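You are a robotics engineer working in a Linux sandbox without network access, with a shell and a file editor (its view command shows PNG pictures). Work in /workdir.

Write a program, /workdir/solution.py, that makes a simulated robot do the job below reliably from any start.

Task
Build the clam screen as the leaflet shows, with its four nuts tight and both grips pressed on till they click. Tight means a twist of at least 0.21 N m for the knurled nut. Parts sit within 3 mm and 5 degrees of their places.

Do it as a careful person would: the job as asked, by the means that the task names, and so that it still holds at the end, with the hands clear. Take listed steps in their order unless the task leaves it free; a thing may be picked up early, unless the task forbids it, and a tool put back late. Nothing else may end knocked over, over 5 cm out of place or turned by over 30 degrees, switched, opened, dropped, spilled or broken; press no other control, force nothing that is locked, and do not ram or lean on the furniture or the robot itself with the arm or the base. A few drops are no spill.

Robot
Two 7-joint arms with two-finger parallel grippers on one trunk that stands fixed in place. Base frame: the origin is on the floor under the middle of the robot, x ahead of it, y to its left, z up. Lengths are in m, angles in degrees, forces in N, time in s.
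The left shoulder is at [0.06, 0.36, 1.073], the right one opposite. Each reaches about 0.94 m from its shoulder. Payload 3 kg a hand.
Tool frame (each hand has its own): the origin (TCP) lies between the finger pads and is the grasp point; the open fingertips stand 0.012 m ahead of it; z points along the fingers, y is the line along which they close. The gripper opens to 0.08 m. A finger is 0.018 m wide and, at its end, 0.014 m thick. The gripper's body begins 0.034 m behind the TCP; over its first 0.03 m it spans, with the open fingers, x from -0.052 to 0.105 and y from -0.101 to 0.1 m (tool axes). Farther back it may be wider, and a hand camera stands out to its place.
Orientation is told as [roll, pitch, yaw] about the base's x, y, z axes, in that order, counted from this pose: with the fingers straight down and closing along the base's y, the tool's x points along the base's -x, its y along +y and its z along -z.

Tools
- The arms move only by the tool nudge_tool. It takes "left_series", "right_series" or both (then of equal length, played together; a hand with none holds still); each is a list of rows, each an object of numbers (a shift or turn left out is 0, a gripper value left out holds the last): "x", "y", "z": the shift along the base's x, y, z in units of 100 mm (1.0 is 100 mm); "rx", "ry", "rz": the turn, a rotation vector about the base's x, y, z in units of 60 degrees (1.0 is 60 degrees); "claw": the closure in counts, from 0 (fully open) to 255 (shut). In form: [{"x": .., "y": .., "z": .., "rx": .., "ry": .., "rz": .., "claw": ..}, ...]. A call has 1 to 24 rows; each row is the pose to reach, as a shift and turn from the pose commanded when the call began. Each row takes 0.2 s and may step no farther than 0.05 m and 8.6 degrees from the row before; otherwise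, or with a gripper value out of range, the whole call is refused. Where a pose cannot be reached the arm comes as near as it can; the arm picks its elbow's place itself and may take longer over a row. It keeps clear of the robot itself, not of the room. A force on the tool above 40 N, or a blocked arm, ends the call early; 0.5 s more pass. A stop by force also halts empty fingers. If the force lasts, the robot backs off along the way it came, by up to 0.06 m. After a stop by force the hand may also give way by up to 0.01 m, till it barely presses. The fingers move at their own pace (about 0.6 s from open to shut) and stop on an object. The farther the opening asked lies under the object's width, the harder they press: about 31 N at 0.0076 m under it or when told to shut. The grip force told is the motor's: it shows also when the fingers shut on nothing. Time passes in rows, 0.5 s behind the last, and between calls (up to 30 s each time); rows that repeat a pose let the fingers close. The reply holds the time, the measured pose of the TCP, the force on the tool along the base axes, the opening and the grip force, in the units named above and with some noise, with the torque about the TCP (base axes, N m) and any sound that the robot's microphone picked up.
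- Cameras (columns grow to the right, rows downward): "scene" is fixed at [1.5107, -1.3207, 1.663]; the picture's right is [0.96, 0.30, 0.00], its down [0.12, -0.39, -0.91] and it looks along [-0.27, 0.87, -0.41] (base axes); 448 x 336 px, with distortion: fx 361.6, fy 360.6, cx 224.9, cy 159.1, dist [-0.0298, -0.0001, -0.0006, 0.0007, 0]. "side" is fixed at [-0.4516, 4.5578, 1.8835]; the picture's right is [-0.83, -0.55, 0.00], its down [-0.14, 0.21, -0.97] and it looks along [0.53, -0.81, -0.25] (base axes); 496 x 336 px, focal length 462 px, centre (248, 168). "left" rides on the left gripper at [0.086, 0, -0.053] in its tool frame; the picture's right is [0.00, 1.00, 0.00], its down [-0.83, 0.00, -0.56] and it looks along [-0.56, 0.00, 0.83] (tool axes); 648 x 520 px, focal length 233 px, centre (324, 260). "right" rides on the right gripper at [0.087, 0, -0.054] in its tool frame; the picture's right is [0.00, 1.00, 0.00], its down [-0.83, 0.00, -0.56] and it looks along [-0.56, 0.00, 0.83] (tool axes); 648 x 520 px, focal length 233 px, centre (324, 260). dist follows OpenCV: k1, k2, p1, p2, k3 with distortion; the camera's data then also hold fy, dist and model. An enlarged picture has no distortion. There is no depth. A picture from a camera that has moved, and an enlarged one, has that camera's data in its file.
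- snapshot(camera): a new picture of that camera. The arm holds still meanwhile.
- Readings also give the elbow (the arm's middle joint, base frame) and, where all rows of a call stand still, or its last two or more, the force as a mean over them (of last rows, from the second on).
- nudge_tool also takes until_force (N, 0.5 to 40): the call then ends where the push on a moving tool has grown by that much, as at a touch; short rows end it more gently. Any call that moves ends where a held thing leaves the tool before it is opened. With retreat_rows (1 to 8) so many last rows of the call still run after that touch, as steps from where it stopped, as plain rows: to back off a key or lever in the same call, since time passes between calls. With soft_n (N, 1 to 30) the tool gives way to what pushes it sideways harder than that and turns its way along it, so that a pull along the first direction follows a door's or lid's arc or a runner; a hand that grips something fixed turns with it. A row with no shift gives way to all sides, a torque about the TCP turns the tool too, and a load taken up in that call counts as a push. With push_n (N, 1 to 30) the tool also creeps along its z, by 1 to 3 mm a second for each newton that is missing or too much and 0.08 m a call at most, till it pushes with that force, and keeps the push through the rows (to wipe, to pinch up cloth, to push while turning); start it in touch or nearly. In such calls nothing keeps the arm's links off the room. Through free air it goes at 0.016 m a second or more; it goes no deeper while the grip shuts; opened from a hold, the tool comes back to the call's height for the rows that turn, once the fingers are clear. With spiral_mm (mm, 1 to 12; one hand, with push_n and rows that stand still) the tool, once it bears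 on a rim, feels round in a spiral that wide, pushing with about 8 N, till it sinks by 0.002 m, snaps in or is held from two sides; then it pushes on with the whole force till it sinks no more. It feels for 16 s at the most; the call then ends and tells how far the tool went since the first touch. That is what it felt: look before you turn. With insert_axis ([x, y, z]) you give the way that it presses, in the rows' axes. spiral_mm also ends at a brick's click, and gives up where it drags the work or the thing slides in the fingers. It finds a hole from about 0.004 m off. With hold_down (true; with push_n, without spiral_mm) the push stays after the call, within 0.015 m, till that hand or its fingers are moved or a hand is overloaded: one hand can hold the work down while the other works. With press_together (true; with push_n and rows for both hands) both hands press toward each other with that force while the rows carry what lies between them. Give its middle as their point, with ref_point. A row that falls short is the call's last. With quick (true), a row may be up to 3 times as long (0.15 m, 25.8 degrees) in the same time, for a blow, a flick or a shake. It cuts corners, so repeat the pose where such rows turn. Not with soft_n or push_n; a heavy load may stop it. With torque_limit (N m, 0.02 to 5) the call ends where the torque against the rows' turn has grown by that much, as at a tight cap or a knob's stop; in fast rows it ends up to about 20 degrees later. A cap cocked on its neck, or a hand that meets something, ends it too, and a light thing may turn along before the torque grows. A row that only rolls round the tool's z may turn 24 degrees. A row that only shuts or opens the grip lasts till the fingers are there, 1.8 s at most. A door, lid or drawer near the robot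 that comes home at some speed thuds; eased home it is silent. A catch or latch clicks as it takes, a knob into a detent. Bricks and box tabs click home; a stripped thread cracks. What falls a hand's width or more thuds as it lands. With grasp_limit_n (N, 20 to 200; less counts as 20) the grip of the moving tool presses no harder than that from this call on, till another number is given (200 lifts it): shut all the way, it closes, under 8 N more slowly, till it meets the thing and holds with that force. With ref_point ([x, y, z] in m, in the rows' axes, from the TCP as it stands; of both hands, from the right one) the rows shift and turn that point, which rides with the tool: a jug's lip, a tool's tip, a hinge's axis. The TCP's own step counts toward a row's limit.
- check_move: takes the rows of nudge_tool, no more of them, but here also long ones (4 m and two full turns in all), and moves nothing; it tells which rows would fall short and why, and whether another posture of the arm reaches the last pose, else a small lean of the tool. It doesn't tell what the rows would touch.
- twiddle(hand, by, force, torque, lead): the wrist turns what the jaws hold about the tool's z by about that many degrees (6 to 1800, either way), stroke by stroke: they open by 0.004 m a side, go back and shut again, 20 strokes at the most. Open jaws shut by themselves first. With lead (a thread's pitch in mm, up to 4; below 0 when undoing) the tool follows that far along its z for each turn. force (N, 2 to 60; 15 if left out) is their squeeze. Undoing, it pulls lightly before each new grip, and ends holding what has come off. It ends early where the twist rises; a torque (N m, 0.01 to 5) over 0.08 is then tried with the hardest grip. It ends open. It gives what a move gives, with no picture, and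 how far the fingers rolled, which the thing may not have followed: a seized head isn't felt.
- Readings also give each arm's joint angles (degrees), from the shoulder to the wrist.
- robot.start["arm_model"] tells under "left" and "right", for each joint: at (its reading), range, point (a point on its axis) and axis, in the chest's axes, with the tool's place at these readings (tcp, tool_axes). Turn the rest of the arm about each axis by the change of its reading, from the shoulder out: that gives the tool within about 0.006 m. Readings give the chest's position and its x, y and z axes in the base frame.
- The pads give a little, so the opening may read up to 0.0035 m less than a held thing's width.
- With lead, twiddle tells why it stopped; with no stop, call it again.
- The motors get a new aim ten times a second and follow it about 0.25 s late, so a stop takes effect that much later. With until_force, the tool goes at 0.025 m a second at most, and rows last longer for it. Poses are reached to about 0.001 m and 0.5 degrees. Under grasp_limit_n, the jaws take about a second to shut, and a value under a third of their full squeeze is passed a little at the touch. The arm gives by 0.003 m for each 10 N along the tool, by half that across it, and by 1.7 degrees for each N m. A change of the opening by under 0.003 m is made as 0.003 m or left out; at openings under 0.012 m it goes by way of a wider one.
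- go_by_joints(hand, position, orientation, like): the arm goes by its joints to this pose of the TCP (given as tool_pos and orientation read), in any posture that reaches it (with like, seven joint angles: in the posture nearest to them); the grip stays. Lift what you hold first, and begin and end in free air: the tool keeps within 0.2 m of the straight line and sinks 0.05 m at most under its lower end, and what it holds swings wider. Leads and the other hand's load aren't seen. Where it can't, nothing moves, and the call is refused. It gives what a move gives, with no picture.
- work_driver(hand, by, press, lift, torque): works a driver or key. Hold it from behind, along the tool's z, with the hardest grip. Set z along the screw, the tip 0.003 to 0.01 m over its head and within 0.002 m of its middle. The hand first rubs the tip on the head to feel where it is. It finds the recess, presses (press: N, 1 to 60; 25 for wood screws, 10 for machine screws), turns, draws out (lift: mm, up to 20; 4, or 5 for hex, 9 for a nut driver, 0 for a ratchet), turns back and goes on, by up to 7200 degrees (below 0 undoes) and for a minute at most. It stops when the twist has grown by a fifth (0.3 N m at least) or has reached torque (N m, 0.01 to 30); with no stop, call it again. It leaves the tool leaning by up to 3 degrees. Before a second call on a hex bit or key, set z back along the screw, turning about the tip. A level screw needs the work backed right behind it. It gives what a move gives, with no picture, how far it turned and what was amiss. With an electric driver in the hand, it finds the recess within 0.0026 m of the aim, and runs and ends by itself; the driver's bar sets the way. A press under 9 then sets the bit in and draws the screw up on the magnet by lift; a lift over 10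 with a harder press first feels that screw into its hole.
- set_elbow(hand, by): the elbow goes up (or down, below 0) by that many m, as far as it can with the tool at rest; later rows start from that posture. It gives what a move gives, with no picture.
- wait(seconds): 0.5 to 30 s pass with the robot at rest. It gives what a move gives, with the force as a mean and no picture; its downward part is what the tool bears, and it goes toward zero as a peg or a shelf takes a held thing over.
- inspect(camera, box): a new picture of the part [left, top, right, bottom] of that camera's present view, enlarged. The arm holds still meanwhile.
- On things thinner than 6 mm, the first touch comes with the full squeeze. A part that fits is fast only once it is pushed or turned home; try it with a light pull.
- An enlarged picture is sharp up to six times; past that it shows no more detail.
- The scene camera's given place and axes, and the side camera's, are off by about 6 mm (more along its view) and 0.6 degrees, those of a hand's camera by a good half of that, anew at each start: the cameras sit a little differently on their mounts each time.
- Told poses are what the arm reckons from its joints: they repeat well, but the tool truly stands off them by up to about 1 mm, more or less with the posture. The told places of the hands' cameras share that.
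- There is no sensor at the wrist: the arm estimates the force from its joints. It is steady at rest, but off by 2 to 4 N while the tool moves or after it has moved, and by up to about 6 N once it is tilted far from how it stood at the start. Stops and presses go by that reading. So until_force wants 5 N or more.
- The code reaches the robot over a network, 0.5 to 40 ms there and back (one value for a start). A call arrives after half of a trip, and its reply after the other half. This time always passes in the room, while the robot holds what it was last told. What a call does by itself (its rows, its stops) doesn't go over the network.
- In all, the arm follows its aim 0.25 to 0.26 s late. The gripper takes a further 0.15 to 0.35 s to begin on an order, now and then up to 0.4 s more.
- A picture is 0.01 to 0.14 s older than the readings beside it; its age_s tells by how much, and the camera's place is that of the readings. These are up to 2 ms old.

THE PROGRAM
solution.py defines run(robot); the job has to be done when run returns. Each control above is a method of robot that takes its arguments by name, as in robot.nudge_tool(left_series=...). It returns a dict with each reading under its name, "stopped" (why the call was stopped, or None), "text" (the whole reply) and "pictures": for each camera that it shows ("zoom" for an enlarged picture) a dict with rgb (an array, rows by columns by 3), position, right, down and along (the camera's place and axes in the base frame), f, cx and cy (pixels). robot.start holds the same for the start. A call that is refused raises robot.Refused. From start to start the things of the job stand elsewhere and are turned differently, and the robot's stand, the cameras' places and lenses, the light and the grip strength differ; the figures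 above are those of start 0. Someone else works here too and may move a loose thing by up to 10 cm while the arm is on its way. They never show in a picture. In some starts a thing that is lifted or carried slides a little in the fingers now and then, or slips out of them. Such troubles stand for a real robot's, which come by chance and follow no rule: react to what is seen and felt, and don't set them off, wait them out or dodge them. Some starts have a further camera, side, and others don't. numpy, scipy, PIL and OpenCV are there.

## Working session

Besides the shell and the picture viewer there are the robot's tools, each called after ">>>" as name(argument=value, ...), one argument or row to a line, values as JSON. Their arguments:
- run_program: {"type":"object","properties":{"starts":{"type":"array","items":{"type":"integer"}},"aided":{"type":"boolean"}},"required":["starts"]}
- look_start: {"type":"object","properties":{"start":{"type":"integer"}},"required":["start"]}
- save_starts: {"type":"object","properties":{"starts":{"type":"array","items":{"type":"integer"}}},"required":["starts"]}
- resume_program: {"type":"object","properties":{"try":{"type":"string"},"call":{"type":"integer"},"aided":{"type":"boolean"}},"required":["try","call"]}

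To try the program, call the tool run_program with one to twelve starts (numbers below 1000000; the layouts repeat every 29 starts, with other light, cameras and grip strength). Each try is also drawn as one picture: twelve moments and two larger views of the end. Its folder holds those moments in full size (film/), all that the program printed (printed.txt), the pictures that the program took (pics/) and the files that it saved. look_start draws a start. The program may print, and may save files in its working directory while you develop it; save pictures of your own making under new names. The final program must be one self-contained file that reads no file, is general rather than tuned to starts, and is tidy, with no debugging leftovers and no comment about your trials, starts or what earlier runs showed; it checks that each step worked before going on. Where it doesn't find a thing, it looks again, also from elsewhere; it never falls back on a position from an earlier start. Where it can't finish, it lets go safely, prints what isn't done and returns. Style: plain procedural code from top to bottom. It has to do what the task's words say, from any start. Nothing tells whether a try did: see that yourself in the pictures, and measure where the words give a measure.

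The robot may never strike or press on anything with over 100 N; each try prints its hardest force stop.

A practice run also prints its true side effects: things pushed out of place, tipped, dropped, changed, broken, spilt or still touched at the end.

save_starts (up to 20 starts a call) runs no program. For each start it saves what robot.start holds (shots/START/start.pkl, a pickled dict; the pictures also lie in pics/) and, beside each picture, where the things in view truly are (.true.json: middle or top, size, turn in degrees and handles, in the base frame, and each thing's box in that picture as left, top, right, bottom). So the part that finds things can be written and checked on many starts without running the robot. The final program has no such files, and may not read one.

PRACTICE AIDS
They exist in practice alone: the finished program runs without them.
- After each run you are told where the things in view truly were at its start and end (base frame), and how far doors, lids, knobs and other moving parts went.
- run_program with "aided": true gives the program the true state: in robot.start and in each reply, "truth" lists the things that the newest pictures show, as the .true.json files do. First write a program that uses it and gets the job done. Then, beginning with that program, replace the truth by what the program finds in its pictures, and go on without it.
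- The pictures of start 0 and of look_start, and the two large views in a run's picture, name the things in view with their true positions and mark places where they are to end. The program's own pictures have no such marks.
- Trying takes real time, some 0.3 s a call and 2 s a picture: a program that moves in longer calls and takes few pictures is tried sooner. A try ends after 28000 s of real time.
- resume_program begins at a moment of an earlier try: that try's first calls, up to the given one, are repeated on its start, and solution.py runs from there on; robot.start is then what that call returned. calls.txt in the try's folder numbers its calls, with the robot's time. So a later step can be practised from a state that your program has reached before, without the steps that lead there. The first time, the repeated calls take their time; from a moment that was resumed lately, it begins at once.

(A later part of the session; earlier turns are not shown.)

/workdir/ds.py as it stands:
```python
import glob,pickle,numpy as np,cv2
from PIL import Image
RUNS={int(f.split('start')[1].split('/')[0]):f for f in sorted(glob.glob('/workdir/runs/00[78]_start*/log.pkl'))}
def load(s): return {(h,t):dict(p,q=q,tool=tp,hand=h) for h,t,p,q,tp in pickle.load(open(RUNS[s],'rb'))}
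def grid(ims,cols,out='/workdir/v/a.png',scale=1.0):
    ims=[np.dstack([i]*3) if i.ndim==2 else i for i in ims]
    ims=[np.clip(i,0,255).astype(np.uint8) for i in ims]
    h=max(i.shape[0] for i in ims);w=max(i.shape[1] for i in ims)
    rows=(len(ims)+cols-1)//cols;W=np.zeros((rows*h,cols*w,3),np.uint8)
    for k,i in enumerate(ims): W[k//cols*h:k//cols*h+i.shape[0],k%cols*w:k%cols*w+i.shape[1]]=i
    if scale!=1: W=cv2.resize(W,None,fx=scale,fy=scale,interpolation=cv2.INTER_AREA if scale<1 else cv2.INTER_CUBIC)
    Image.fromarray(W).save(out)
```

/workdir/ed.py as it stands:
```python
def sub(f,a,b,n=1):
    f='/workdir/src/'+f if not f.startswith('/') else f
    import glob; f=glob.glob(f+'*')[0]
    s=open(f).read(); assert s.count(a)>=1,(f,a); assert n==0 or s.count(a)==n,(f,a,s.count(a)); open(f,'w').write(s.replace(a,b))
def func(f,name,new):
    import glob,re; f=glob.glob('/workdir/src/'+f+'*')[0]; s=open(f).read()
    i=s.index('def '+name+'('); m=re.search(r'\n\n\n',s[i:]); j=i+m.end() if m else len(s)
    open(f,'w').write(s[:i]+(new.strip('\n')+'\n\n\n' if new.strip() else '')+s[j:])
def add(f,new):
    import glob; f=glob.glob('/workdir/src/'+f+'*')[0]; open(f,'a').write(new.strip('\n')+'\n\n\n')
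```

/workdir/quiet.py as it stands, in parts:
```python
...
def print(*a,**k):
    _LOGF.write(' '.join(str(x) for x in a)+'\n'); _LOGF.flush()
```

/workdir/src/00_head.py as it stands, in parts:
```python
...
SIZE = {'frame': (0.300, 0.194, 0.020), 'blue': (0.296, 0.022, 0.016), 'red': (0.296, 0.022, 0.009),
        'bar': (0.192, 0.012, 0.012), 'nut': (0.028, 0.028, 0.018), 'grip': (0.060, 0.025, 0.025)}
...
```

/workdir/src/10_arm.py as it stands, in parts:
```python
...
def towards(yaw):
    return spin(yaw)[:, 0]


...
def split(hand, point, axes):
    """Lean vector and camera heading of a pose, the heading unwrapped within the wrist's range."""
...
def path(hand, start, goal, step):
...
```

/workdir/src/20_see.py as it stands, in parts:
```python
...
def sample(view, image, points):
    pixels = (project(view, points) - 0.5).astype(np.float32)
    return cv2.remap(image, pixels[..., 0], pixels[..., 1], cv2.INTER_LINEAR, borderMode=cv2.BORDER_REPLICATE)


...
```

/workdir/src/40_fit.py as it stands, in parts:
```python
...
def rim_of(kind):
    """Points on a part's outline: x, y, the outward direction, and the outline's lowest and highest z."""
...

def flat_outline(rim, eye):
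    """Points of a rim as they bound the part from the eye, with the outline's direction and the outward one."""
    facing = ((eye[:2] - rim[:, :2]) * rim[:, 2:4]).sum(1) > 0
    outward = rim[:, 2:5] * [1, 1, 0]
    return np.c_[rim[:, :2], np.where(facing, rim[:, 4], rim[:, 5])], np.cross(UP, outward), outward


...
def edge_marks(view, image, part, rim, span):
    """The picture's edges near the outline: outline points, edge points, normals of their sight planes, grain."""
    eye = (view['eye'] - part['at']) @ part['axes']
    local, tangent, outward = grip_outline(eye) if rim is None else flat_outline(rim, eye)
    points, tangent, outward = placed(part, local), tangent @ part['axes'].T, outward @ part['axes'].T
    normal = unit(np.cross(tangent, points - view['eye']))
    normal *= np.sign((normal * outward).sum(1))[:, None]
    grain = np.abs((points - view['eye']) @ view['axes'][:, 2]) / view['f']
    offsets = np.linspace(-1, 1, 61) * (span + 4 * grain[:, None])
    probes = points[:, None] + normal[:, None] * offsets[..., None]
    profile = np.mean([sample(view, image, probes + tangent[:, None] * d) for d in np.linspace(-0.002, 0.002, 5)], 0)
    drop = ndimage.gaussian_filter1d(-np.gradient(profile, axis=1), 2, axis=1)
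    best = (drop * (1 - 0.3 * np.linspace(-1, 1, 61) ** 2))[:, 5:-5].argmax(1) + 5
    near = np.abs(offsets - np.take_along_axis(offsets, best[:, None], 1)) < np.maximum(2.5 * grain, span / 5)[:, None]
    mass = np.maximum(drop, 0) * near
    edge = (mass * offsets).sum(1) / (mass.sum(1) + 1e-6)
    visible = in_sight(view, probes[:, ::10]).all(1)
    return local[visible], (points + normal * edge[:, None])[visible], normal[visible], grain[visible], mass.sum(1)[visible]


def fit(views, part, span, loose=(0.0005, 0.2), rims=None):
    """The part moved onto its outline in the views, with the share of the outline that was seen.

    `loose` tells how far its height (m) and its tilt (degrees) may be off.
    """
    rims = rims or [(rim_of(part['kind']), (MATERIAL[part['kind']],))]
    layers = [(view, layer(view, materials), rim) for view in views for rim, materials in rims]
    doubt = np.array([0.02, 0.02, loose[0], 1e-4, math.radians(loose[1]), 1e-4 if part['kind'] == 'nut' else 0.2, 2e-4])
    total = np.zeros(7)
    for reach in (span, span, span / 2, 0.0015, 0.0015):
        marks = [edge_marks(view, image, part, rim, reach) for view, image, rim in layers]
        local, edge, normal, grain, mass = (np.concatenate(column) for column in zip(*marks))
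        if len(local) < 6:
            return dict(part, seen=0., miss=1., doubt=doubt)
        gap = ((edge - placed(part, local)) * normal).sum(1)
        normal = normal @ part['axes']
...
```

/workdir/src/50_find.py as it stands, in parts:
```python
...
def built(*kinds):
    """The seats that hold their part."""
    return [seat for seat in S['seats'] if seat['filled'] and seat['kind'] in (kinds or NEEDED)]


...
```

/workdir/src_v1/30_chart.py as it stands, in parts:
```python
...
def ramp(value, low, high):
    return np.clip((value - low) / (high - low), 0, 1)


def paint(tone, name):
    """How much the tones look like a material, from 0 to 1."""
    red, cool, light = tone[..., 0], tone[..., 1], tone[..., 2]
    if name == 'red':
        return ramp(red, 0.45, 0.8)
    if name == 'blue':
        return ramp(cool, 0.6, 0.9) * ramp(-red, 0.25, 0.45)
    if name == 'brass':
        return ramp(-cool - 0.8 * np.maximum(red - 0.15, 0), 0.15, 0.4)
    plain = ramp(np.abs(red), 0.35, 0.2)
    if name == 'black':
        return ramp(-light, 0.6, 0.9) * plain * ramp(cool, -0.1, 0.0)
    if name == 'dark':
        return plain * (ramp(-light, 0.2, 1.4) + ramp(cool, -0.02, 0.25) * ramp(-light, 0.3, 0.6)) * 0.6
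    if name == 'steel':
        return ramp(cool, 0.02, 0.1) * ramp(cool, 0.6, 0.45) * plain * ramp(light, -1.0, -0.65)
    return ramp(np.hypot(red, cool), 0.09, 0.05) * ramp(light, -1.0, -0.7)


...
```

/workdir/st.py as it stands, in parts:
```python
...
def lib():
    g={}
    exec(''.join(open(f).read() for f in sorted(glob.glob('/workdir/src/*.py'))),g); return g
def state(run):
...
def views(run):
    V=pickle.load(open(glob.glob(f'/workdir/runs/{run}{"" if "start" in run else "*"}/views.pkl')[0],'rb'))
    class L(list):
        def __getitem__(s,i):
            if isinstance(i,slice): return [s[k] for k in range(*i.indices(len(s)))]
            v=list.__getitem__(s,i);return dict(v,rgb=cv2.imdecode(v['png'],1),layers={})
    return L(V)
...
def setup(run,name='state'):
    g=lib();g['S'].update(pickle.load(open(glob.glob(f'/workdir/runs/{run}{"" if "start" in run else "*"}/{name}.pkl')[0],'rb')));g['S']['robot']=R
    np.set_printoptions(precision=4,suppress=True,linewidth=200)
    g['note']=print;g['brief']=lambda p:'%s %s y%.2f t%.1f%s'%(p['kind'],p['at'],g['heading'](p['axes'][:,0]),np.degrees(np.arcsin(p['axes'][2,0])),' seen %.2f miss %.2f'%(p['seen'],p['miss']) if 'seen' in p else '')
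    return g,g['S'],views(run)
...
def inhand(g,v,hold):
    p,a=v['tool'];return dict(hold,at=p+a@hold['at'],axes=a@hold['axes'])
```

```bash
cd /workdir && grep -B7 -A4 -m1 "carried E12,2" runs/017_start8/log.txt | cut -c1-220; echo; grep -B7 -A6 -m1 "carried E-24" runs/017_start1/log.txt | cut -c1-220; echo;  grep -B5 -A8 -m1 "carried E-13,-1,-13" runs/017_start6/log.txt | cut -c1-220; echo; grep -B3 -A6 -m1 "carried E0,-1,-3 y0 t1" runs/017_start11/log.txt | cut -c1-220
```

```text
[97 c367 668s] seated bar [0.6484 0.0349 0.751 ] y-171.92 t0.1 seen 0.94 miss 0.79 4.0 [0.3 0.1 0.2 0.1 5.2 2.6 0.1]
[97 c367 668s] seated bar [0.6441 0.0674 0.7507] y-172.12 t-0.0 seen 0.93 miss 0.72 4.4 [0.3 0.1 0.2 0.1 4.9 2.6 0.1]
[97 c367 668s] stock frame [ 0.6566 -0.0295  0.7323] y98.27 t-0.0 seen 0.70 miss 1.60 re re ba ba ba ba ba ba nu nu nu nu gr gr  ['E0,-0,0 y0 t4', 'E1,-1,0 y-0 t0', 'E-20,-4,1 y-0 t90', 'E-18,-3,1 y-0 t90', 'E-18,-3,1 y0
[97 c367 668s] CHECKPOINT bar
[97 c367 668s] plan 5.251 right bar [ 0.6855 -0.0935  0.7506] y7.97 t0.3 seen 0.91 miss 0.79 bar [ 0.6708 -0.1274  0.7543] y-171.73 t0.0 [23.  3. -0.]
[99 c373 687s] take right bar [ 0.6855 -0.0935  0.7506] y7.97 t0.3 seen 0.91 miss 0.79 -> bar [ 0.679  -0.0948  0.7517] y8.23 t-0.2 seen 0.79 miss 1.26 E-12,-2,0 y-0 t90 hold [-0.02   0.     0.008] 0.019 5.251
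[99 c376 693s] gripped r [ 0.6992 -0.0945  0.7597] off [-0.   0.5  0.7] F [-1.1, 0.2, 2.9] T [-0.14, -0.17, -0.06] w 0.0109 39.8  
[100 c380 701s] carried E12,2,-1 y0 t90 w 0.0109 40.3
[101 c382 702s] carried E13,1,-0 y-0 t90 w 0.0109 39.8
[101 c382 702s] frame frame [ 0.6574 -0.0296  0.73  ] y98.47 t-0.0 seen 0.60 miss 1.60 E-0,-0,0 y-0 t0 [0.13 0.11 1.04]
[101 c383 704s] entry r [ 0.6526 -0.1305  0.7739] off [ 0.4 -0.  -0.1] F [0.3, 1.3, -0.8] T [-0.15, 0.15, -0.17] w 0.0109 40.6  
[101 c384 706s] down 12.1 [-0.2  0.9  0.1] True

[119 c445 797s] seated bar [ 0.6701 -0.1094  0.7499] y179.37 t0.1 seen 0.84 miss 1.10 4.0 [0.4 0.1 0.2 0.1 5.5 2.8 0.1]
[119 c445 797s] seated bar [ 0.6697 -0.0761  0.7504] y179.40 t0.3 seen 0.92 miss 1.11 3.4 [0.4 0.1 0.2 0.1 5.2 2.7 0.1]
[119 c445 797s] stock frame [ 0.6685 -0.0107  0.7306] y89.36 t-0.0 seen 0.66 miss 1.84 re re ba ba ba ba ba ba ba nu nu nu nu gr gr  ['E2,0,-0 y-0 t0', 'E2,2,-1 y-0 t3', 'E9,0,1 y0 t90', 'E4,0,1 y0 t90', 'E5,-0,2 y-0 t90
[119 c445 797s] CHECKPOINT stock3
[119 c445 797s] plan 3.679 right bar [ 0.646  -0.1091  0.7499] y-0.75 t-0.0 seen 0.83 miss 1.06 bar [ 0.6673 -0.1097  0.7526] y179.36 t-0.0 [10. -0.  0.]
[121 c450 815s] take right bar [ 0.646  -0.1091  0.7499] y-0.75 t-0.0 seen 0.83 miss 1.06 -> bar [ 0.6457 -0.1089  0.7521] y-0.51 t0.3 seen 0.70 miss 1.63 E23,-0,-0 y-0 t90 hold [-0.008  0.     0.008] 0.019 3.679
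[121 c453 821s] gripped r [ 0.6539 -0.1103  0.7602] off [0.3 0.1 0.1] F [0.5, 4.5, 0.4] T [-0.66, 0.11, 0.04] w 0.0112 35.6  stops so far: 1, the hardest at 40 N
[122 c457 829s] carried E-24,-1,-1 y24 t90 w 0.0109 36.0
[123 c459 830s] carried E-23,0,-1 y27 t90 w 0.0109 35.7
[123 c459 830s] frame frame [ 0.6699 -0.0103  0.73  ] y89.44 t0.0 seen 0.75 miss 1.16 E0,-1,0 y-0 t0 [0.11 0.07 0.76]
[123 c460 833s] entry r [ 0.6608 -0.1092  0.7738] off [-0.1 -0.  -0.2] F [0.0, 1.1, -1.9] T [-0.17, -0.06, 0.0] w 0.0109 36.4  stops so far: 1, the hardest at 40 N
[123 c462 836s] down 0.9 [0.7 1.1 1.4] False
[123 c464 839s] plan 3.221 right bar [ 0.6782 -0.0762  0.7503] y179.35 t0.4 seen 0.94 miss 1.03 bar [ 0.6692 -0.0763  0.752 ] y-0.56 t-0.0 [ 0.  0. -0.]
[125 c468 844s] take right bar [ 0.6782 -0.0762  0.7503] y179.35 t0.4 seen 0.94 miss 1.03 -> bar [ 0.6694 -0.0756  0.752 ] y179.76 t-0.3 seen 0.75 miss 1.50 E-0,-0,-0 y0 t90 hold [-0.02   0.     0.006] 0.019 3.221

[67 c239 456s] entry l [0.7463 0.0848 0.7972] off [-0.1 -0.3 -0.2] F [0.3, 1.0, -0.8] T [0.09, 0.02, 0.23] w 0.0218 22.9  
[67 c241 461s] down 1.7 [-1.1  2.2  3.5] False
[67 c243 465s] plan 2.658 left blue [0.5811 0.0256 0.7488] y93.40 t0.6 seen 0.67 miss 1.93 blue [0.5801 0.0246 0.748 ] y93.55 t0.0 [ 1.  0. -0.]
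[69 c247 468s] take left blue [0.5811 0.0256 0.7488] y93.40 t0.6 seen 0.67 miss 1.93 -> blue [0.581  0.0258 0.7577] y93.62 t-0.1 seen 0.66 miss 1.30 E-1,0,-10 y-1 t0 hold [-0.0825  0.      0.006 ] 0.036 2.658
[69 c250 474s] gripped l [0.5751 0.1079 0.7635] off [-0.7 -0.3 -0.1] F [0.3, 0.4, -0.2] T [0.09, 0.15, 0.16] w 0.0216 22.9  
[70 c253 477s] carried E-13,-1,-13 y-8 t3 w 0.024 22.9
[70 c253 477s] held blue [0.6102 0.025  0.7993] y83.61 t-4.5 seen 0.92 miss 0.58 shift [ -0.41 -12.48   0.89] [ 0.06 -3.91  8.89]
[71 c255 478s] carried E14,0,-17 y10 t6 w 0.0216 22.7
[71 c255 478s] held blue [0.5831 0.0231 0.7981] y95.04 t-3.4 seen 0.92 miss 1.03 shift [-1.79 13.52 -0.03] [ 0.56  0.87 -9.5 ]
[71 c255 478s] frame frame [0.6693 0.0322 0.73  ] y94.41 t0.0 seen 0.72 miss 1.93 E-0,-0,0 y1 t0 [0.08 0.24 1.73]
[71 c256 480s] entry l [0.5774 0.1075 0.8021] off [-0.5 -2.1 -0.3] F [1.3, -2.2, -0.3] T [-0.21, 0.01, 0.22] w 0.0216 22.8  
[71 c258 485s] down 4.3 [-1.9  2.3  0.9] True
[72 c261 488s] carried E-1,1,-5 y-1 t1 w 0.0216 23.4
[72 c261 488s] held blue [0.6297 0.025  0.7983] y94.29 t-2.5 seen 1.00 miss 0.17 shift [-4.2  -0.18  0.32] [-0.03 -2.19  0.21]

[183 c672 1196s] plan 2.433 right blue [ 0.5314 -0.088   0.7496] y89.53 t1.1 seen 0.86 miss 0.85 blue [ 0.5324 -0.0901  0.748 ] y89.65 t0.0 [ 1. -0.  0.]
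[185 c676 1200s] take right blue [ 0.5314 -0.088   0.7496] y89.53 t1.1 seen 0.86 miss 0.85 -> blue [ 0.5325 -0.0882  0.7512] y89.95 t0.8 seen 0.84 miss 1.02 E0,-1,-3 y0 t0 hold [-0.0825  0.      0.006 ] 0.036 2.433
[185 c679 1205s] gripped r [ 0.5318 -0.1703  0.756 ] off [-0.7  0.4 -0.1] F [1.3, 1.8, -2.3] T [-0.25, 0.24, 0.17] w 0.0219 25.1  
[186 c682 1208s] carried E0,-1,-3 y0 t1 w 0.0219 24.9
[186 c682 1208s] held blue [ 0.577  -0.0872  0.7991] y89.58 t1.1 seen 1.00 miss 0.05 shift [-3.45 -0.41  0.23] [ 0.   -0.91  0.31]
[187 c684 1210s] carried E0,-5,-3 y0 t1 w 0.0219 25.4
[187 c684 1210s] held blue [ 0.5305 -0.0911  0.7984] y89.95 t0.6 seen 0.90 miss 0.14 shift [4.51 1.02 0.05] [ 0.    0.36 -0.37]
[187 c684 1210s] frame frame [ 0.6176 -0.0906  0.73  ] y89.81 t-0.0 seen 0.75 miss 1.45 E0,1,0 y0 t0 [0.07 0.21 1.56]
[187 c685 1211s] entry r [ 0.5327 -0.1713  0.7982] off [-0.1  0.4  0.1] F [1.2, 0.4, -5.0] T [-0.2, 0.1, 0.2] w 0.0219 25.4  
[187 c687 1216s] down 0.9 [ 1.2  0.3 -1.9] False
```

```bash
cd /workdir && cp -r src src_v2 && python3 - <<'EOF'
from ed import *
sub('30',"        return ramp(cool, 0.6, 0.9) * ramp(-red, 0.25, 0.45)","        return ramp(cool - 0.5 * red, 0.45, 0.8)")
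sub('30',"ramp(cool, 0.02, 0.1) * ramp(cool, 0.6, 0.45) * plain","ramp(cool, 0.02, 0.1) * ramp(cool - 0.5 * red, 0.65, 0.5) * plain")
sub('40',"    profile = np.mean([sample(view, image, probes + tangent[:, None] * d) for d in np.linspace(-0.002, 0.002, 5)], 0)",
"""    shift = (tangent * np.minimum(3 * grain, 0.002)[:, None])[:, None]
    profile = np.mean([sample(view, image, probes + shift * d) for d in np.linspace(-1, 1, 5)], 0)""")
sub('40',"def flat_outline(",'''def strip_rims(kind):
    """A strip's outline with its two holes, for close views."""
    top = SIZE[kind][2] / 2
    holes = [(*(towards(a)[:2] * 0.0035 + (u, 0)), *-towards(a)[:2], top, top) for u in (-0.135, 0.135) for a in range(0, 360, 30)]
    return [(np.concatenate([rim_of(kind), holes]), (kind,))]


def flat_outline(''')
EOF
cat > t21.py <<'EOF'
# close fits (take), in-hand fits and frame fits against truth
from st import *
import re,sys
from multiprocessing import Pool
NM={'frame':'screen frame','blue':'notched strip','red':'clamp strip','bar':'screen bar','nut':'knurled nut','grip':'hand grip'}
def err(g,v,p):
    c=[t for t in v['truth'] if t['name']==NM[p['kind']]]
    if not c: return None
    t=min(c,key=lambda t:np.linalg.norm(t['centre']-p['at']));e=(np.array(t['centre'])-p['at'])*1000
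    if p['kind']=='frame': e[2]=0
    e=e@g['spin'](g['heading'](p['axes'][:,0]))
    return np.r_[e,g['wrap'](t['yaw']-g['heading'](p['axes'][:,0]),180),t['tilt']-np.degrees(np.arccos(min(1,p['axes'][2,2]))),p['seen'],p['miss']]
def job(run):
    g,S,V=setup(run);out=[]
    for l in open(f'runs/{run}/log.txt'):
        m=re.match(r'\[(\d+) c\d+ \d+s\] take \w+ (blue|red) \[(.*?)\] y(\S+)',l)
        if m and sum(o[0]=='take' for o in out)<14:
            n=int(m[1]);p=g['make_part'](m[2],*map(float,m[3].split()),float(m[4]));vs=V[n-2:n]
            if n>len(V): continue
            out.append(('take',run,n,m[2],err(g,vs[-1],g['fit'](vs,p,0.007,(0.02,5))),err(g,vs[-1],g['fit'](vs,p,0.007,(0.02,5),g['strip_rims'](m[2])))))
    for i in range(len(V)):
        h=list.__getitem__(V,i)['held']
        if h and h['kind'] in('blue','red') and sum(o[0]=='held' for o in out)<24:
            v=V[i];p=inhand(g,v,h)
            out.append(('held',run,i,h['kind'],err(g,v,g['fit']([v],p,0.005,(0.001,1.5))),err(g,v,g['fit']([v],p,0.008,(0.003,3),g['strip_rims'](h['kind'])))))
    return out
if __name__=='__main__':
    R=sum(Pool(8).map(job,[os.path.basename(f) for f in sorted(glob.glob('runs/017*'))]),[])
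    np.set_printoptions(precision=1,suppress=True,linewidth=200)
    for tag in('take','held'):
        r=[x for x in R if x[0]==tag and x[4] is not None]
        for k in(4,5):
            a=np.abs([x[k] for x in r]);print(tag,len(r),'med',np.median(a,0),'p90',np.percentile(a,90,0),'max',a.max(0))
        for x in sorted(r,key=lambda x:-np.abs(x[5][:5]).max())[:7]: print('  ',*x[1:])
EOF
nproc; python3 t21.py
```

```text
2
take 107 med [0.4 0.3 1.5 0.2 0.5 0.9 0.8] p90 [1.1 1.  3.6 0.4 1.  1.  1.2] max [1.6 1.3 8.3 0.6 1.8 1.  1.5]
take 107 med [0.4 0.4 2.3 0.2 1.  0.7 1.1] p90 [1.2 1.  3.8 0.5 1.6 0.8 1.4] max [1.6 1.4 8.  0.6 2.4 0.9 1.8]
   017_start6 139 blue [ 0.8  0.3 -8.3 -0.3 -1.5  0.9  0.6] [ 0.9  0.3 -8.  -0.3 -0.9  0.9  1. ]
   017_start6 143 blue [ 0.2  0.2 -8.2 -0.3 -1.3  0.9  0.6] [ 0.6  0.3 -8.  -0.4 -0.5  0.9  0.8]
   017_start6 141 blue [-0.1 -0.3 -7.5 -0.4 -1.8  0.9  0.7] [-0.1 -0.3 -7.6 -0.3 -1.1  0.8  1.2]
   017_start6 145 blue [ 0.2  0.3 -8.1 -0.3 -1.5  0.9  0.7] [ 0.7  0.5 -7.4 -0.4 -0.3  0.8  1.1]
   017_start6 69 blue [ 0.2  0.4 -4.6 -0.6 -1.4  0.9  0.8] [ 0.3  0.4 -4.6 -0.6 -1.1  0.7  1.5]
   017_start12 67 blue [ 1.2 -0.5 -2.   0.6 -0.   0.9  1. ] [ 1.1 -0.6 -4.2  0.4 -1.4  0.8  0.9]
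   017_start12 55 blue [ 1.1 -0.1 -1.4  0.3 -0.2  1.   0.7] [ 0.8 -0.4 -4.1  0.2 -1.2  0.7  1.2]
held 166 med [0.5 0.4 3.  0.3 0.7 1.  0.1] p90 [1.3 1.  6.3 0.5 1.9 1.  0.4] max [ 4.1  1.7 17.2  1.   5.9  1.   1.2]
held 166 med [0.4 0.4 1.5 0.2 0.7 1.  0.1] p90 [1.2 1.  4.3 0.5 1.7 1.  0.7] max [53.6 36.8 22.8  6.7  6.4  1.   2.1]
   017_start6 70 blue [  0.1   0.5 -17.2  -0.2   3.2   1.    0.7] [ 53.6 -36.8 -22.8   6.7   1.7   0.    1. ]
   017_start9 137 blue [  0.4   1.2 -10.6  -0.5   5.9   0.9   1.1] [  0.5   2.  -11.2  -1.    6.4   0.5   2.1]
   017_start6 69 blue [ -1.   -0.2 -12.4   0.3  -0.7   1.    0.5] [ -0.7  -0.2 -10.7   0.4  -0.2   0.5   0.1]
   017_start9 138 blue [  0.3   1.5 -10.5  -0.3   5.7   0.9   1.1] [-0.2  2.2 -9.7 -0.7  5.8  0.6  1.4]
   017_start1 56 blue [ 0.2  0.2  7.4 -0.4  2.2  0.7  0.7] [ 0.3  0.6  8.  -0.7  1.6  0.8  1.1]
   017_start1 55 blue [-0.2 -0.1  6.3 -0.3  3.4  1.   0. ] [-0.2 -0.3  6.9 -0.2  2.5  1.   0.2]
   017_start9 49 blue [ 0.5  0.  -7.   0.3  1.1  1.   0.1] [ 0.5 -0.  -6.4  0.3  1.3  0.5  0. ]
```

```bash
cd /workdir && cat >> t21.py <<'EOF'
    if len(sys.argv)>1:
        for run in sorted(set(x[1] for x in R)):
            for tag,k in(('take',2),('held',4)):
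                for x in [x for x in R if x[1]==run and x[0]==tag][:k:1 if k==2 else 3]: print(tag,x[1][4:],*x[2:])
EOF
python3 t21.py 1 | tail -44
```

```text
take start0 31 blue [-0.5 -0.1 -1.1 -0.1 -0.2  0.9  0.8] [-0.6 -0.  -1.1 -0.1 -0.3  0.8  0.9]
take start0 37 blue [-0.   0.4 -0.4 -0.3 -0.4  1.   0.8] [ 0.1  0.5 -0.6 -0.3 -0.7  0.8  1. ]
held start0 31 blue [-1.  -0.2 -0.  -0.1  0.5  1.   0. ] [-0.9 -0.3 -0.1 -0.1  0.2  1.   0.4]
held start0 34 blue [-1.  -0.6  6.5  0.   3.5  1.   0.1] [-0.8 -0.5  4.7  0.1  2.1  1.   0.3]
take start1 39 blue [-1.6 -0.2 -2.1  0.  -0.6  0.9  0.7] [-1.5 -0.2 -2.2  0.  -0.7  0.7  0.9]
take start1 41 blue [-0.3 -0.4 -2.3  0.  -0.8  0.9  0.9] [-0.4 -0.3 -2.3 -0.  -0.9  0.7  1. ]
held start1 41 blue [ 0.4  0.2 -3.5  0.1  1.5  1.   0.1] [ 0.3  0.1 -1.8  0.   0.9  0.8  0.8]
held start1 54 blue [ 0.1 -0.3 -0.1  0.4 -1.2  0.7  0.7] [ 0.2  0.2  0.5  0.2 -1.7  0.8  1.2]
take start10 31 blue [ 0.4  0.8 -0.4  0.4 -0.5  0.9  0.9] [ 0.3  0.7 -3.2  0.2 -1.4  0.6  1.3]
take start10 43 blue [-0.2  0.2 -2.   0.3 -0.7  0.8  1.4] [-0.3  0.4 -2.3  0.4 -1.1  0.7  1.3]
held start10 31 blue [-0.   0.3 -3.5  0.2  1.8  1.   0.2] [-0.2  0.3 -1.7  0.2  1.1  1.   0.1]
held start10 46 blue [ 0.6  0.9 -3.9 -0.3  1.7  1.   0.3] [ 0.5  0.9 -2.  -0.2  1.1  1.   0.1]
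take start11 31 blue [ 0.6 -0.  -0.7  0.4 -0.4  0.9  0.8] [ 0.7 -0.1 -0.8  0.4 -0.6  0.8  0.9]
take start11 35 blue [-0.5 -0.7 -1.5  0.2 -0.7  0.9  1.2] [-0.6 -0.7 -1.6  0.2 -1.   0.8  1.2]
held start11 31 blue [-0.1 -0.2 -1.3 -0.6 -0.2  1.   0. ] [-0.1 -0.3 -0.7 -0.6 -0.2  1.   0.1]
held start11 36 blue [-0.1  0.8 -3.9  0.7  1.7  0.6  0. ] [-0.1  0.5 -3.4  0.6  1.7  0.8  0.3]
take start12 33 blue [-0.1 -0.6 -1.3  0.  -0.2  0.9  0.7] [-0.1 -0.6 -1.1  0.  -0.1  0.7  1. ]
take start12 37 blue [-0.5 -1.2 -3.2 -0.1 -0.8  0.9  1.2] [-0.6 -1.4 -3.3 -0.2 -1.   0.7  1. ]
held start12 33 blue [ 0.2 -0.1 -0.9  0.4 -0.   1.   0. ] [ 0.5 -0.1 -0.8  0.4 -0.   1.   0. ]
held start12 38 blue [-1.   1.7 -5.3  1.   1.9  0.5  0. ] [-1.1  1.6 -5.4  0.9  1.9  0.8  0.2]
take start2 33 blue [-0.9 -0.8 -0.2  0.4 -0.4  0.9  0.8] [-0.7 -0.9 -2.9  0.5 -1.3  0.7  1.2]
take start2 37 blue [-0.5 -1.  -0.1 -0.3 -0.   1.   0.4] [-0.6 -0.8 -2.7 -0.1 -1.5  0.6  1.2]
held start2 33 blue [-0.8  1.7 -4.9 -0.2  2.   1.   0.4] [ 0.1  1.7 -2.9 -0.2  1.3  1.   0.1]
held start2 38 blue [-0.6 -0.7  0.8  0.4  0.9  1.   0. ] [-0.2 -0.7  0.6  0.4  0.8  1.   0.1]
take start3 33 blue [ 0.3  1.1 -0.4  0.3 -0.1  0.9  0.8] [ 0.2  1.2 -0.3  0.3 -0.1  0.7  1. ]
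take start3 45 blue [-0.7  0.6 -0.2 -0.1 -0.4  0.9  0.7] [-0.7  0.6 -0.1 -0.  -0.4  0.6  1. ]
held start3 33 blue [-3.7 -0.4 -0.6 -0.3  0.6  1.   0. ] [ 0.   0.1 -0.1 -0.1  0.8  1.   0.5]
held start3 36 blue [-3.6 -0.8 -0.  -0.2 -0.2  1.   0. ] [ 0.1 -0.1  0.4  0.1 -0.5  1.   0.5]
take start5 34 blue [ 1.2 -0.2 -0.1  0.2 -0.1  0.9  0.6] [ 1.3 -0.2  0.1  0.2 -0.1  0.7  0.7]
take start5 38 blue [-0.5  0.3 -1.2 -0.5  0.   0.9  0.7] [-0.5  0.3 -1.  -0.5  0.2  0.8  1. ]
held start5 34 blue [ 0.5  0.2  0.7  0.  -0.   1.   0. ] [ 0.3  0.2  0.4 -0.  -0.1  1.   0. ]
held start5 39 blue [ 0.1  0.3 -1.1  0.4  0.7  1.   0. ] [0.2 0.2 0.1 0.4 0.2 1.  0.1]
take start6 37 blue [-0.6  0.7 -1.1 -0.2 -0.   0.9  1. ] [-0.5  0.8 -1.2 -0.2 -0.2  0.6  1. ]
take start6 41 blue [-0.4  0.2 -1.5 -0.2 -0.8  0.9  1.4] [-0.3  0.3 -1.5 -0.2 -1.   0.7  1.4]
held start6 37 blue [ 0.   0.7 -5.7 -0.2  1.9  1.   0.3] [-0.1  0.6 -3.9 -0.1  1.4  1.   0.1]
held start6 42 blue [-0.  -0.2 -3.1 -0.3  1.5  1.   0.3] [-0.3 -0.3 -1.5 -0.2  0.8  1.   0.1]
take start8 33 blue [ 0.1 -0.1 -2.2  0.2 -0.6  1.   0.4] [ 0.1 -0.1 -2.3  0.2 -0.7  0.7  0.8]
take start8 37 blue [-0.3 -0.4 -1.2 -0.2 -0.3  0.9  0.7] [-0.4 -0.4 -0.9 -0.1 -0.3  0.7  0.8]
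held start8 33 blue [-0.3  0.6 -0.1  0.3 -0.   1.   0. ] [-0.4  0.7 -0.6  0.3 -0.4  1.   0.1]
held start8 38 blue [ 0.  -0.4  0.7  0.6 -0.1  1.   0. ] [-0.1 -0.5  0.8  0.7 -0.3  1.   0.2]
take start9 33 blue [-0.2 -0.1 -0.4  0.4  0.4  1.   0.5] [-0.2 -0.1 -0.4  0.4  0.4  0.6  0.8]
take start9 37 blue [ 0.1 -0.8 -0.8 -0.5 -0.   0.8  1.3] [ 0.2 -0.5 -0.7 -0.6 -0.3  0.7  1.3]
held start9 33 blue [ 0.4  0.5  0.4 -0.1 -0.3  1.   0. ] [ 0.1  0.5  0.5 -0.2 -0.3  1.   0. ]
held start9 38 blue [ 1.2 -0.3 -0.1 -0.1  0.4  1.   0.1] [ 0.4 -0.3  0.5 -0.1  0.3  1.   0.1]
```

```bash
cd /workdir && cat > t22.py <<'EOF'
from st import *
from t21 import err
import re,sys
from multiprocessing import Pool
VAR=[[],[('0.2, 2e-4])','0.2, 1e-3])')],[('0.45, 0.8)\n    if name == \'brass\'','0.55, 1.0)\n    if name == \'brass\'')],[('0.45, 0.8)\n    if name == \'brass\'','0.55, 1.0)\n    if name == \'brass\''),('0.2, 2e-4])','0.2, 1e-3])')]]
def libv(subs,S):
    s=''.join(open(f).read() for f in sorted(glob.glob('/workdir/src/*.py')))
    for a,b in subs: assert a in s,a; s=s.replace(a,b)
    g={};exec(s,g);g['S'].update(S);return g
def job(run):
    g,S,V=setup(run);out=[];G=[libv(v,S) for v in VAR];k=0
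    for l in open(f'runs/{run}/log.txt'):
        m=re.match(r'\[(\d+) c\d+ \d+s\] take \w+ (blue|red) \[(.*?)\] y(\S+)',l)
        if m and (k<3 or m[2]=='red'):
            k+=1;n=int(m[1]);p=g['make_part'](m[2],*map(float,m[3].split()),float(m[4]))
            out.append(('take',run,n,m[2],[err(g,V[n-1],g['fit'](V[n-2:n],p,0.007,(0.02,5),r and g['strip_rims'](m[2]))) for g in G for r in (None,1)]))
    k=0
    for i in range(len(V)):
        h=list.__getitem__(V,i)['held']
        if h and h['kind'] in('blue','red') and (k<4 or h['kind']=='red'):
            k+=1;p=inhand(g,V[i],h)
            out.append(('held',run,i,h['kind'],[err(g,V[i],g['fit']([V[i]],p,0.007,lo,g['strip_rims'](h['kind']))) for g in G for lo in ((0.003,3),(0.01,6))]))
    return out
if __name__=='__main__':
    R=sum(Pool(2).map(job,[os.path.basename(f) for f in sorted(glob.glob('runs/017*'))]),[])
    np.set_printoptions(precision=2,suppress=True,linewidth=200)
    for tag in('take','held'):
      for kind in('blue','red'):
        a=np.array([x[4] for x in R if x[0]==tag and x[3]==kind and x[4][0] is not None])
        for k in range(a.shape[1] if kind=='blue' else 4): print(tag,kind,len(a),k//2,k%2,'mean',a[:,k,2:].mean(0),'rms',np.sqrt((a[:,k,:5]**2).mean(0)))
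EOF
python3 t22.py
```

```text
take blue 32 0 0 mean [-1.35 -0.01 -0.39  0.91  0.83] rms [0.67 0.55 1.66 0.28 0.51]
take blue 32 0 1 mean [-1.72 -0.01 -0.64  0.72  1.1 ] rms [0.67 0.55 2.02 0.28 0.83]
take blue 32 1 0 mean [-1.35 -0.01 -0.47  0.91  0.8 ] rms [0.7  0.57 1.7  0.29 0.61]
take blue 32 1 1 mean [-1.71 -0.02 -0.75  0.72  1.09] rms [0.72 0.59 2.05 0.3  0.96]
take blue 32 2 0 mean [-1.71 -0.01 -0.6   0.89  0.92] rms [0.68 0.58 2.18 0.28 0.77]
take blue 32 2 1 mean [-2.13 -0.01 -0.86  0.71  1.18] rms [0.69 0.6  2.51 0.3  1.06]
take blue 32 3 0 mean [-1.76 -0.01 -0.62  0.89  0.89] rms [0.69 0.59 2.19 0.29 0.81]
take blue 32 3 1 mean [-2.08 -0.02 -0.9   0.71  1.18] rms [0.71 0.63 2.48 0.32 1.13]
take red 2 0 0 mean [ 0.46 -0.08  0.14  0.96  0.4 ] rms [0.78 0.37 0.52 0.33 0.23]
take red 2 0 1 mean [ 0.51 -0.08  0.11  0.7   1.38] rms [0.84 0.37 0.57 0.31 0.25]
take red 2 1 0 mean [ 0.46 -0.08  0.14  0.95  0.4 ] rms [0.77 0.37 0.52 0.33 0.24]
take red 2 1 1 mean [ 0.54 -0.07  0.12  0.71  1.37] rms [0.85 0.38 0.6  0.3  0.26]
held blue 44 0 0 mean [-0.54  0.11  0.49  0.97  0.22] rms [0.43 0.6  2.02 0.33 1.  ]
held blue 44 0 1 mean [0.44 0.11 0.02 0.97 0.2 ] rms [0.44 0.6  1.37 0.32 0.58]
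held blue 44 1 0 mean [-0.41  0.13  0.48  0.97  0.16] rms [0.44 0.64 2.09 0.35 1.02]
held blue 44 1 1 mean [ 0.75  0.12 -0.01  0.97  0.14] rms [0.46 0.63 1.71 0.35 0.75]
held blue 44 2 0 mean [-0.2   0.1   0.41  0.98  0.13] rms [0.43 0.58 1.9  0.32 0.96]
held blue 44 2 1 mean [ 1.11  0.09 -0.29  0.98  0.1 ] rms [0.43 0.57 1.78 0.32 0.86]
held blue 44 3 0 mean [-0.41  0.1   0.48  0.98  0.09] rms [0.44 0.59 2.   0.33 1.01]
held blue 44 3 1 mean [ 0.71  0.1  -0.11  0.98  0.07] rms [0.44 0.58 1.52 0.33 0.8 ]
held red 4 0 0 mean [ 0.58 -0.15 -0.22  1.    0.06] rms [0.39 0.63 0.75 0.18 0.24]
held red 4 0 1 mean [ 0.16 -0.16 -0.34  1.    0.05] rms [0.4  0.64 0.78 0.18 0.35]
held red 4 1 0 mean [ 0.54 -0.15 -0.22  1.    0.05] rms [0.39 0.63 0.77 0.18 0.23]
held red 4 1 1 mean [-0.   -0.15 -0.39  1.    0.05] rms [0.4  0.63 1.   0.18 0.41]
```

```bash
cd /workdir && python3 - <<'EOF'
from ed import *
func('50','frame_rims','''
def frame_rims():
    """Outline of the frame, with the topmost strip in place of a long side that is covered."""
    rim = rim_of('frame')
    rims = []
    for v in (-0.085, 0.085):
        for seat in [seat for seat in built('blue', 'red') if seat['at'][1] * v > 0][-1:]:
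            rims.append((rim_of(seat['kind']) + [0, v, 0, 0, seat['at'][2], seat['at'][2]], (seat['kind'],)))
            rim = rim[(rim[:, 3] == 0) | (rim[:, 1] * v < 0)]
    return rims + [(rim, ('steel',))]
''')
EOF
cat > t23.py <<'EOF'
from st import *
from t21 import err,NM
import re,sys
from multiprocessing import Pool
def setfill(g,S,v):
    S['frame']=v['frame'];n=''
    for s,f in zip(S['seats'],v['filled']):
        s['filled']=f or (s['kind'] in('blue','red','bar') and any(t['name']==NM[s['kind']] and np.linalg.norm(t['centre']-g['on_frame'](s)['at'])<0.006 for t in v['truth']))
    return ''.join(k[:2]+str(len(g['built'](k))) for k in ('blue','red','nut','grip') if g['built'](k))
def hide(g,v):
    v['hidden']=([g['corners'](inhand(g,v,v['held']))] if v['held'] else [])+[g['corners'](g['on_frame'](s)) for s in g['built']('nut','grip')]
def job(run):
    g,S,V=setup(run);out=[]
    for l in open(f'runs/{run}/log.txt'):
        m=re.match(r'\[(\d+) c\d+ \d+s\] frame frame \[(.*?)\] y(\S+)',l)
        if m and (len(out)<12 or 'start5' in run):
            n=int(m[1]);vs=V[n-2:n];tag=setfill(g,S,vs[0])
            for v in vs: hide(g,v)
            f=g['fit'](vs,g['make_frame'](g['place_of'](S['frame'])),0.005,(0.00002,0.01),g['frame_rims']())
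            old=dict(f,at=np.array(m[2].split(),float),axes=g['spin'](float(m[3])))
            out.append((tag+'/'+(vs[0]['held'] or {'kind':'-'})['kind'],run,n,err(g,vs[1],f),err(g,vs[1],old),f['doubt'][[0,1,5]]*1000,g['place_of'](f)))
    return out
if __name__=='__main__':
    R=sum(Pool(2).map(job,[os.path.basename(f) for f in sorted(glob.glob('runs/%s*'%sys.argv[1]))]),[])
    np.set_printoptions(precision=2,suppress=True,linewidth=200)
    for tag in sorted(set(x[0] for x in R)):
        r=[x for x in R if x[0]==tag and x[3] is not None];a=np.array([x[3] for x in r]);b=np.array([x[4] for x in r])
        print(tag,len(r),'rms',np.sqrt((a[:,[0,1,3]]**2).mean(0)),'max',np.abs(a[:,[0,1,3]]).max(0),'old',np.sqrt((b[:,[0,1,3]]**2).mean(0)),'seen',a[:,5].mean().round(2),a[:,5].min().round(2),'doubt',np.max([x[5] for x in r],0))
    for x in R:
        if 're2' in x[0]: print(x[0],x[2],x[3],x[6]*[1000,1000,1])
EOF
python3 t23.py 017
```

```text
/blue 18 rms [0.39 0.68 0.36] max [0.67 1.11 0.87] old [0.39 0.65 0.35] seen 0.99 0.96 doubt [0.11 0.15 1.88]
bl1/blue 61 rms [0.59 2.95 0.33] max [ 1.33 21.92  0.74] old [0.59 2.9  0.34] seen 0.88 0.37 doubt [0.09 0.53 1.9 ]
bl2/bar 41 rms [0.63 0.44 0.47] max [1.17 0.93 0.69] old [0.9  0.48 0.46] seen 0.84 0.65 doubt [0.17 0.08 1.03]
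bl2/red 1 rms [0.87 0.78 0.5 ] max [0.87 0.78 0.5 ] old [0.7 0.4 0.2] seen 0.6 0.6 doubt [0.07 0.21 1.55]
bl2re1/red 1 rms [1.   0.11 0.42] max [1.   0.11 0.42] old [0.99 0.91 0.32] seen 0.89 0.89 doubt [0.06 0.17 1.39]
bl2re2/nut 1 rms [0.47 1.96 0.24] max [0.47 1.96 0.24] old [0.6  1.2  0.12] seen 0.92 0.92 doubt [0.09 0.18 1.33]
bl2re2nu1/nut 6 rms [0.37 0.61 0.32] max [0.51 0.93 0.35] old [0.34 4.81 0.74] seen 0.9 0.85 doubt [0.09 0.23 1.54]
bl2re2nu2/- 1 rms [0.03 0.05 0.09] max [0.03 0.05 0.09] old [0.03 1.2  0.55] seen 0.86 0.86 doubt [0.24 0.13 1.72]
bl2re2nu2/nut 3 rms [0.87 0.31 0.8 ] max [1.42 0.4  0.94] old [0.88 8.62 0.72] seen 0.83 0.77 doubt [0.29 0.22 1.95]
bl2re2nu3/- 1 rms [0.03 1.54 0.35] max [0.03 1.54 0.35] old [0.12 0.8  0.66] seen 0.9 0.9 doubt [0.07 0.11 1.13]
bl2re2nu3/nut 1 rms [0.24 0.28 0.52] max [0.24 0.28 0.52] old [0.09 0.2  0.44] seen 0.85 0.85 doubt [0.14 0.16 1.76]
bl2re2nu4/grip 2 rms [0.23 1.25 0.49] max [0.32 1.29 0.56] old [0.57 1.85 0.36] seen 0.43 0.0 doubt [ 20.  20. 200.]
bl2re2nu4gr1/- 1 rms [0.09 0.53 0.37] max [0.09 0.53 0.37] old [0.11 0.5  0.4 ] seen 0.85 0.85 doubt [0.11 0.07 0.91]
bl2re2nu4gr1/grip 1 rms [0.81 0.63 0.14] max [0.81 0.63 0.14] old [2.28 0.76 0.4 ] seen 0.81 0.81 doubt [0.36 0.1  1.55]
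bl2re2nu4gr2/- 1 rms [0.4  0.76 0.15] max [0.4  0.76 0.15] old [0.38 0.71 0.15] seen 0.83 0.83 doubt [0.12 0.07 1.03]
bl2re2/nut 124 [ 0.47  1.96  0.    0.24 -0.    0.92  0.53] [652.95 -10.47  89.76]
bl2re2nu1/nut 128 [-0.38 -0.35  0.   -0.31 -0.    0.92  0.99] [650.66 -10.61  89.31]
bl2re2nu1/nut 130 [-0.42 -0.28  0.   -0.32 -0.    0.9   0.91] [650.73 -10.57  89.32]
bl2re2nu1/nut 132 [-0.51 -0.56  0.   -0.32 -0.    0.91  0.95] [650.45 -10.48  89.32]
bl2re2nu1/nut 140 [-0.3  -0.11  0.   -0.31 -0.    0.85  1.16] [650.9  -10.7   89.31]
bl2re2nu1/nut 148 [-0.35  0.93  0.   -0.27 -0.    0.92  0.81] [651.93 -10.66  89.27]
bl2re2nu1/nut 150 [-0.16  0.91  0.   -0.35 -0.    0.92  1.01] [651.91 -10.85  89.35]
bl2re2nu2/- 156 [-0.03 -0.05  0.    0.09 -0.    0.86  0.68] [650.95 -11.97  88.91]
bl2re2nu2/nut 160 [-0.38 -0.3   0.   -0.94 -0.    0.92  0.99] [649.71 -12.61  88.94]
bl2re2nu2/nut 168 [-0.35  0.21  0.   -0.91 -0.    0.81  1.19] [650.21 -12.65  88.91]
bl2re2nu2/nut 176 [ 1.42 -0.4   0.   -0.47 -0.    0.77  0.72] [649.56 -14.41  88.47]
bl2re2nu3/- 182 [-0.03  1.54  0.   -0.35 -0.    0.9   0.6 ] [651.54 -14.02  88.35]
bl2re2nu3/nut 186 [ 0.24  0.28  0.    0.52 -0.    0.85  1.04] [650.27 -14.25  88.48]
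bl2re2nu4/grip 190 [ 0.03  1.21  0.   -0.56  0.    0.    1.  ] [650.21 -14.06  88.56]
bl2re2nu4/grip 198 [-0.32  1.29  0.   -0.41 -0.    0.86  1.  ] [650.3  -13.72  88.41]
bl2re2nu4gr1/- 200 [-0.09  0.53  0.   -0.37 -0.    0.85  1.2 ] [649.54 -13.93  88.37]
bl2re2nu4gr1/grip 204 [-0.81 -0.63  0.   -0.14 -0.    0.81  1.18] [649.4  -13.17  88.14]
bl2re2nu4gr2/- 206 [-0.4  -0.76  0.   -0.15 -0.    0.83  1.05] [649.25 -13.57  88.15]
```

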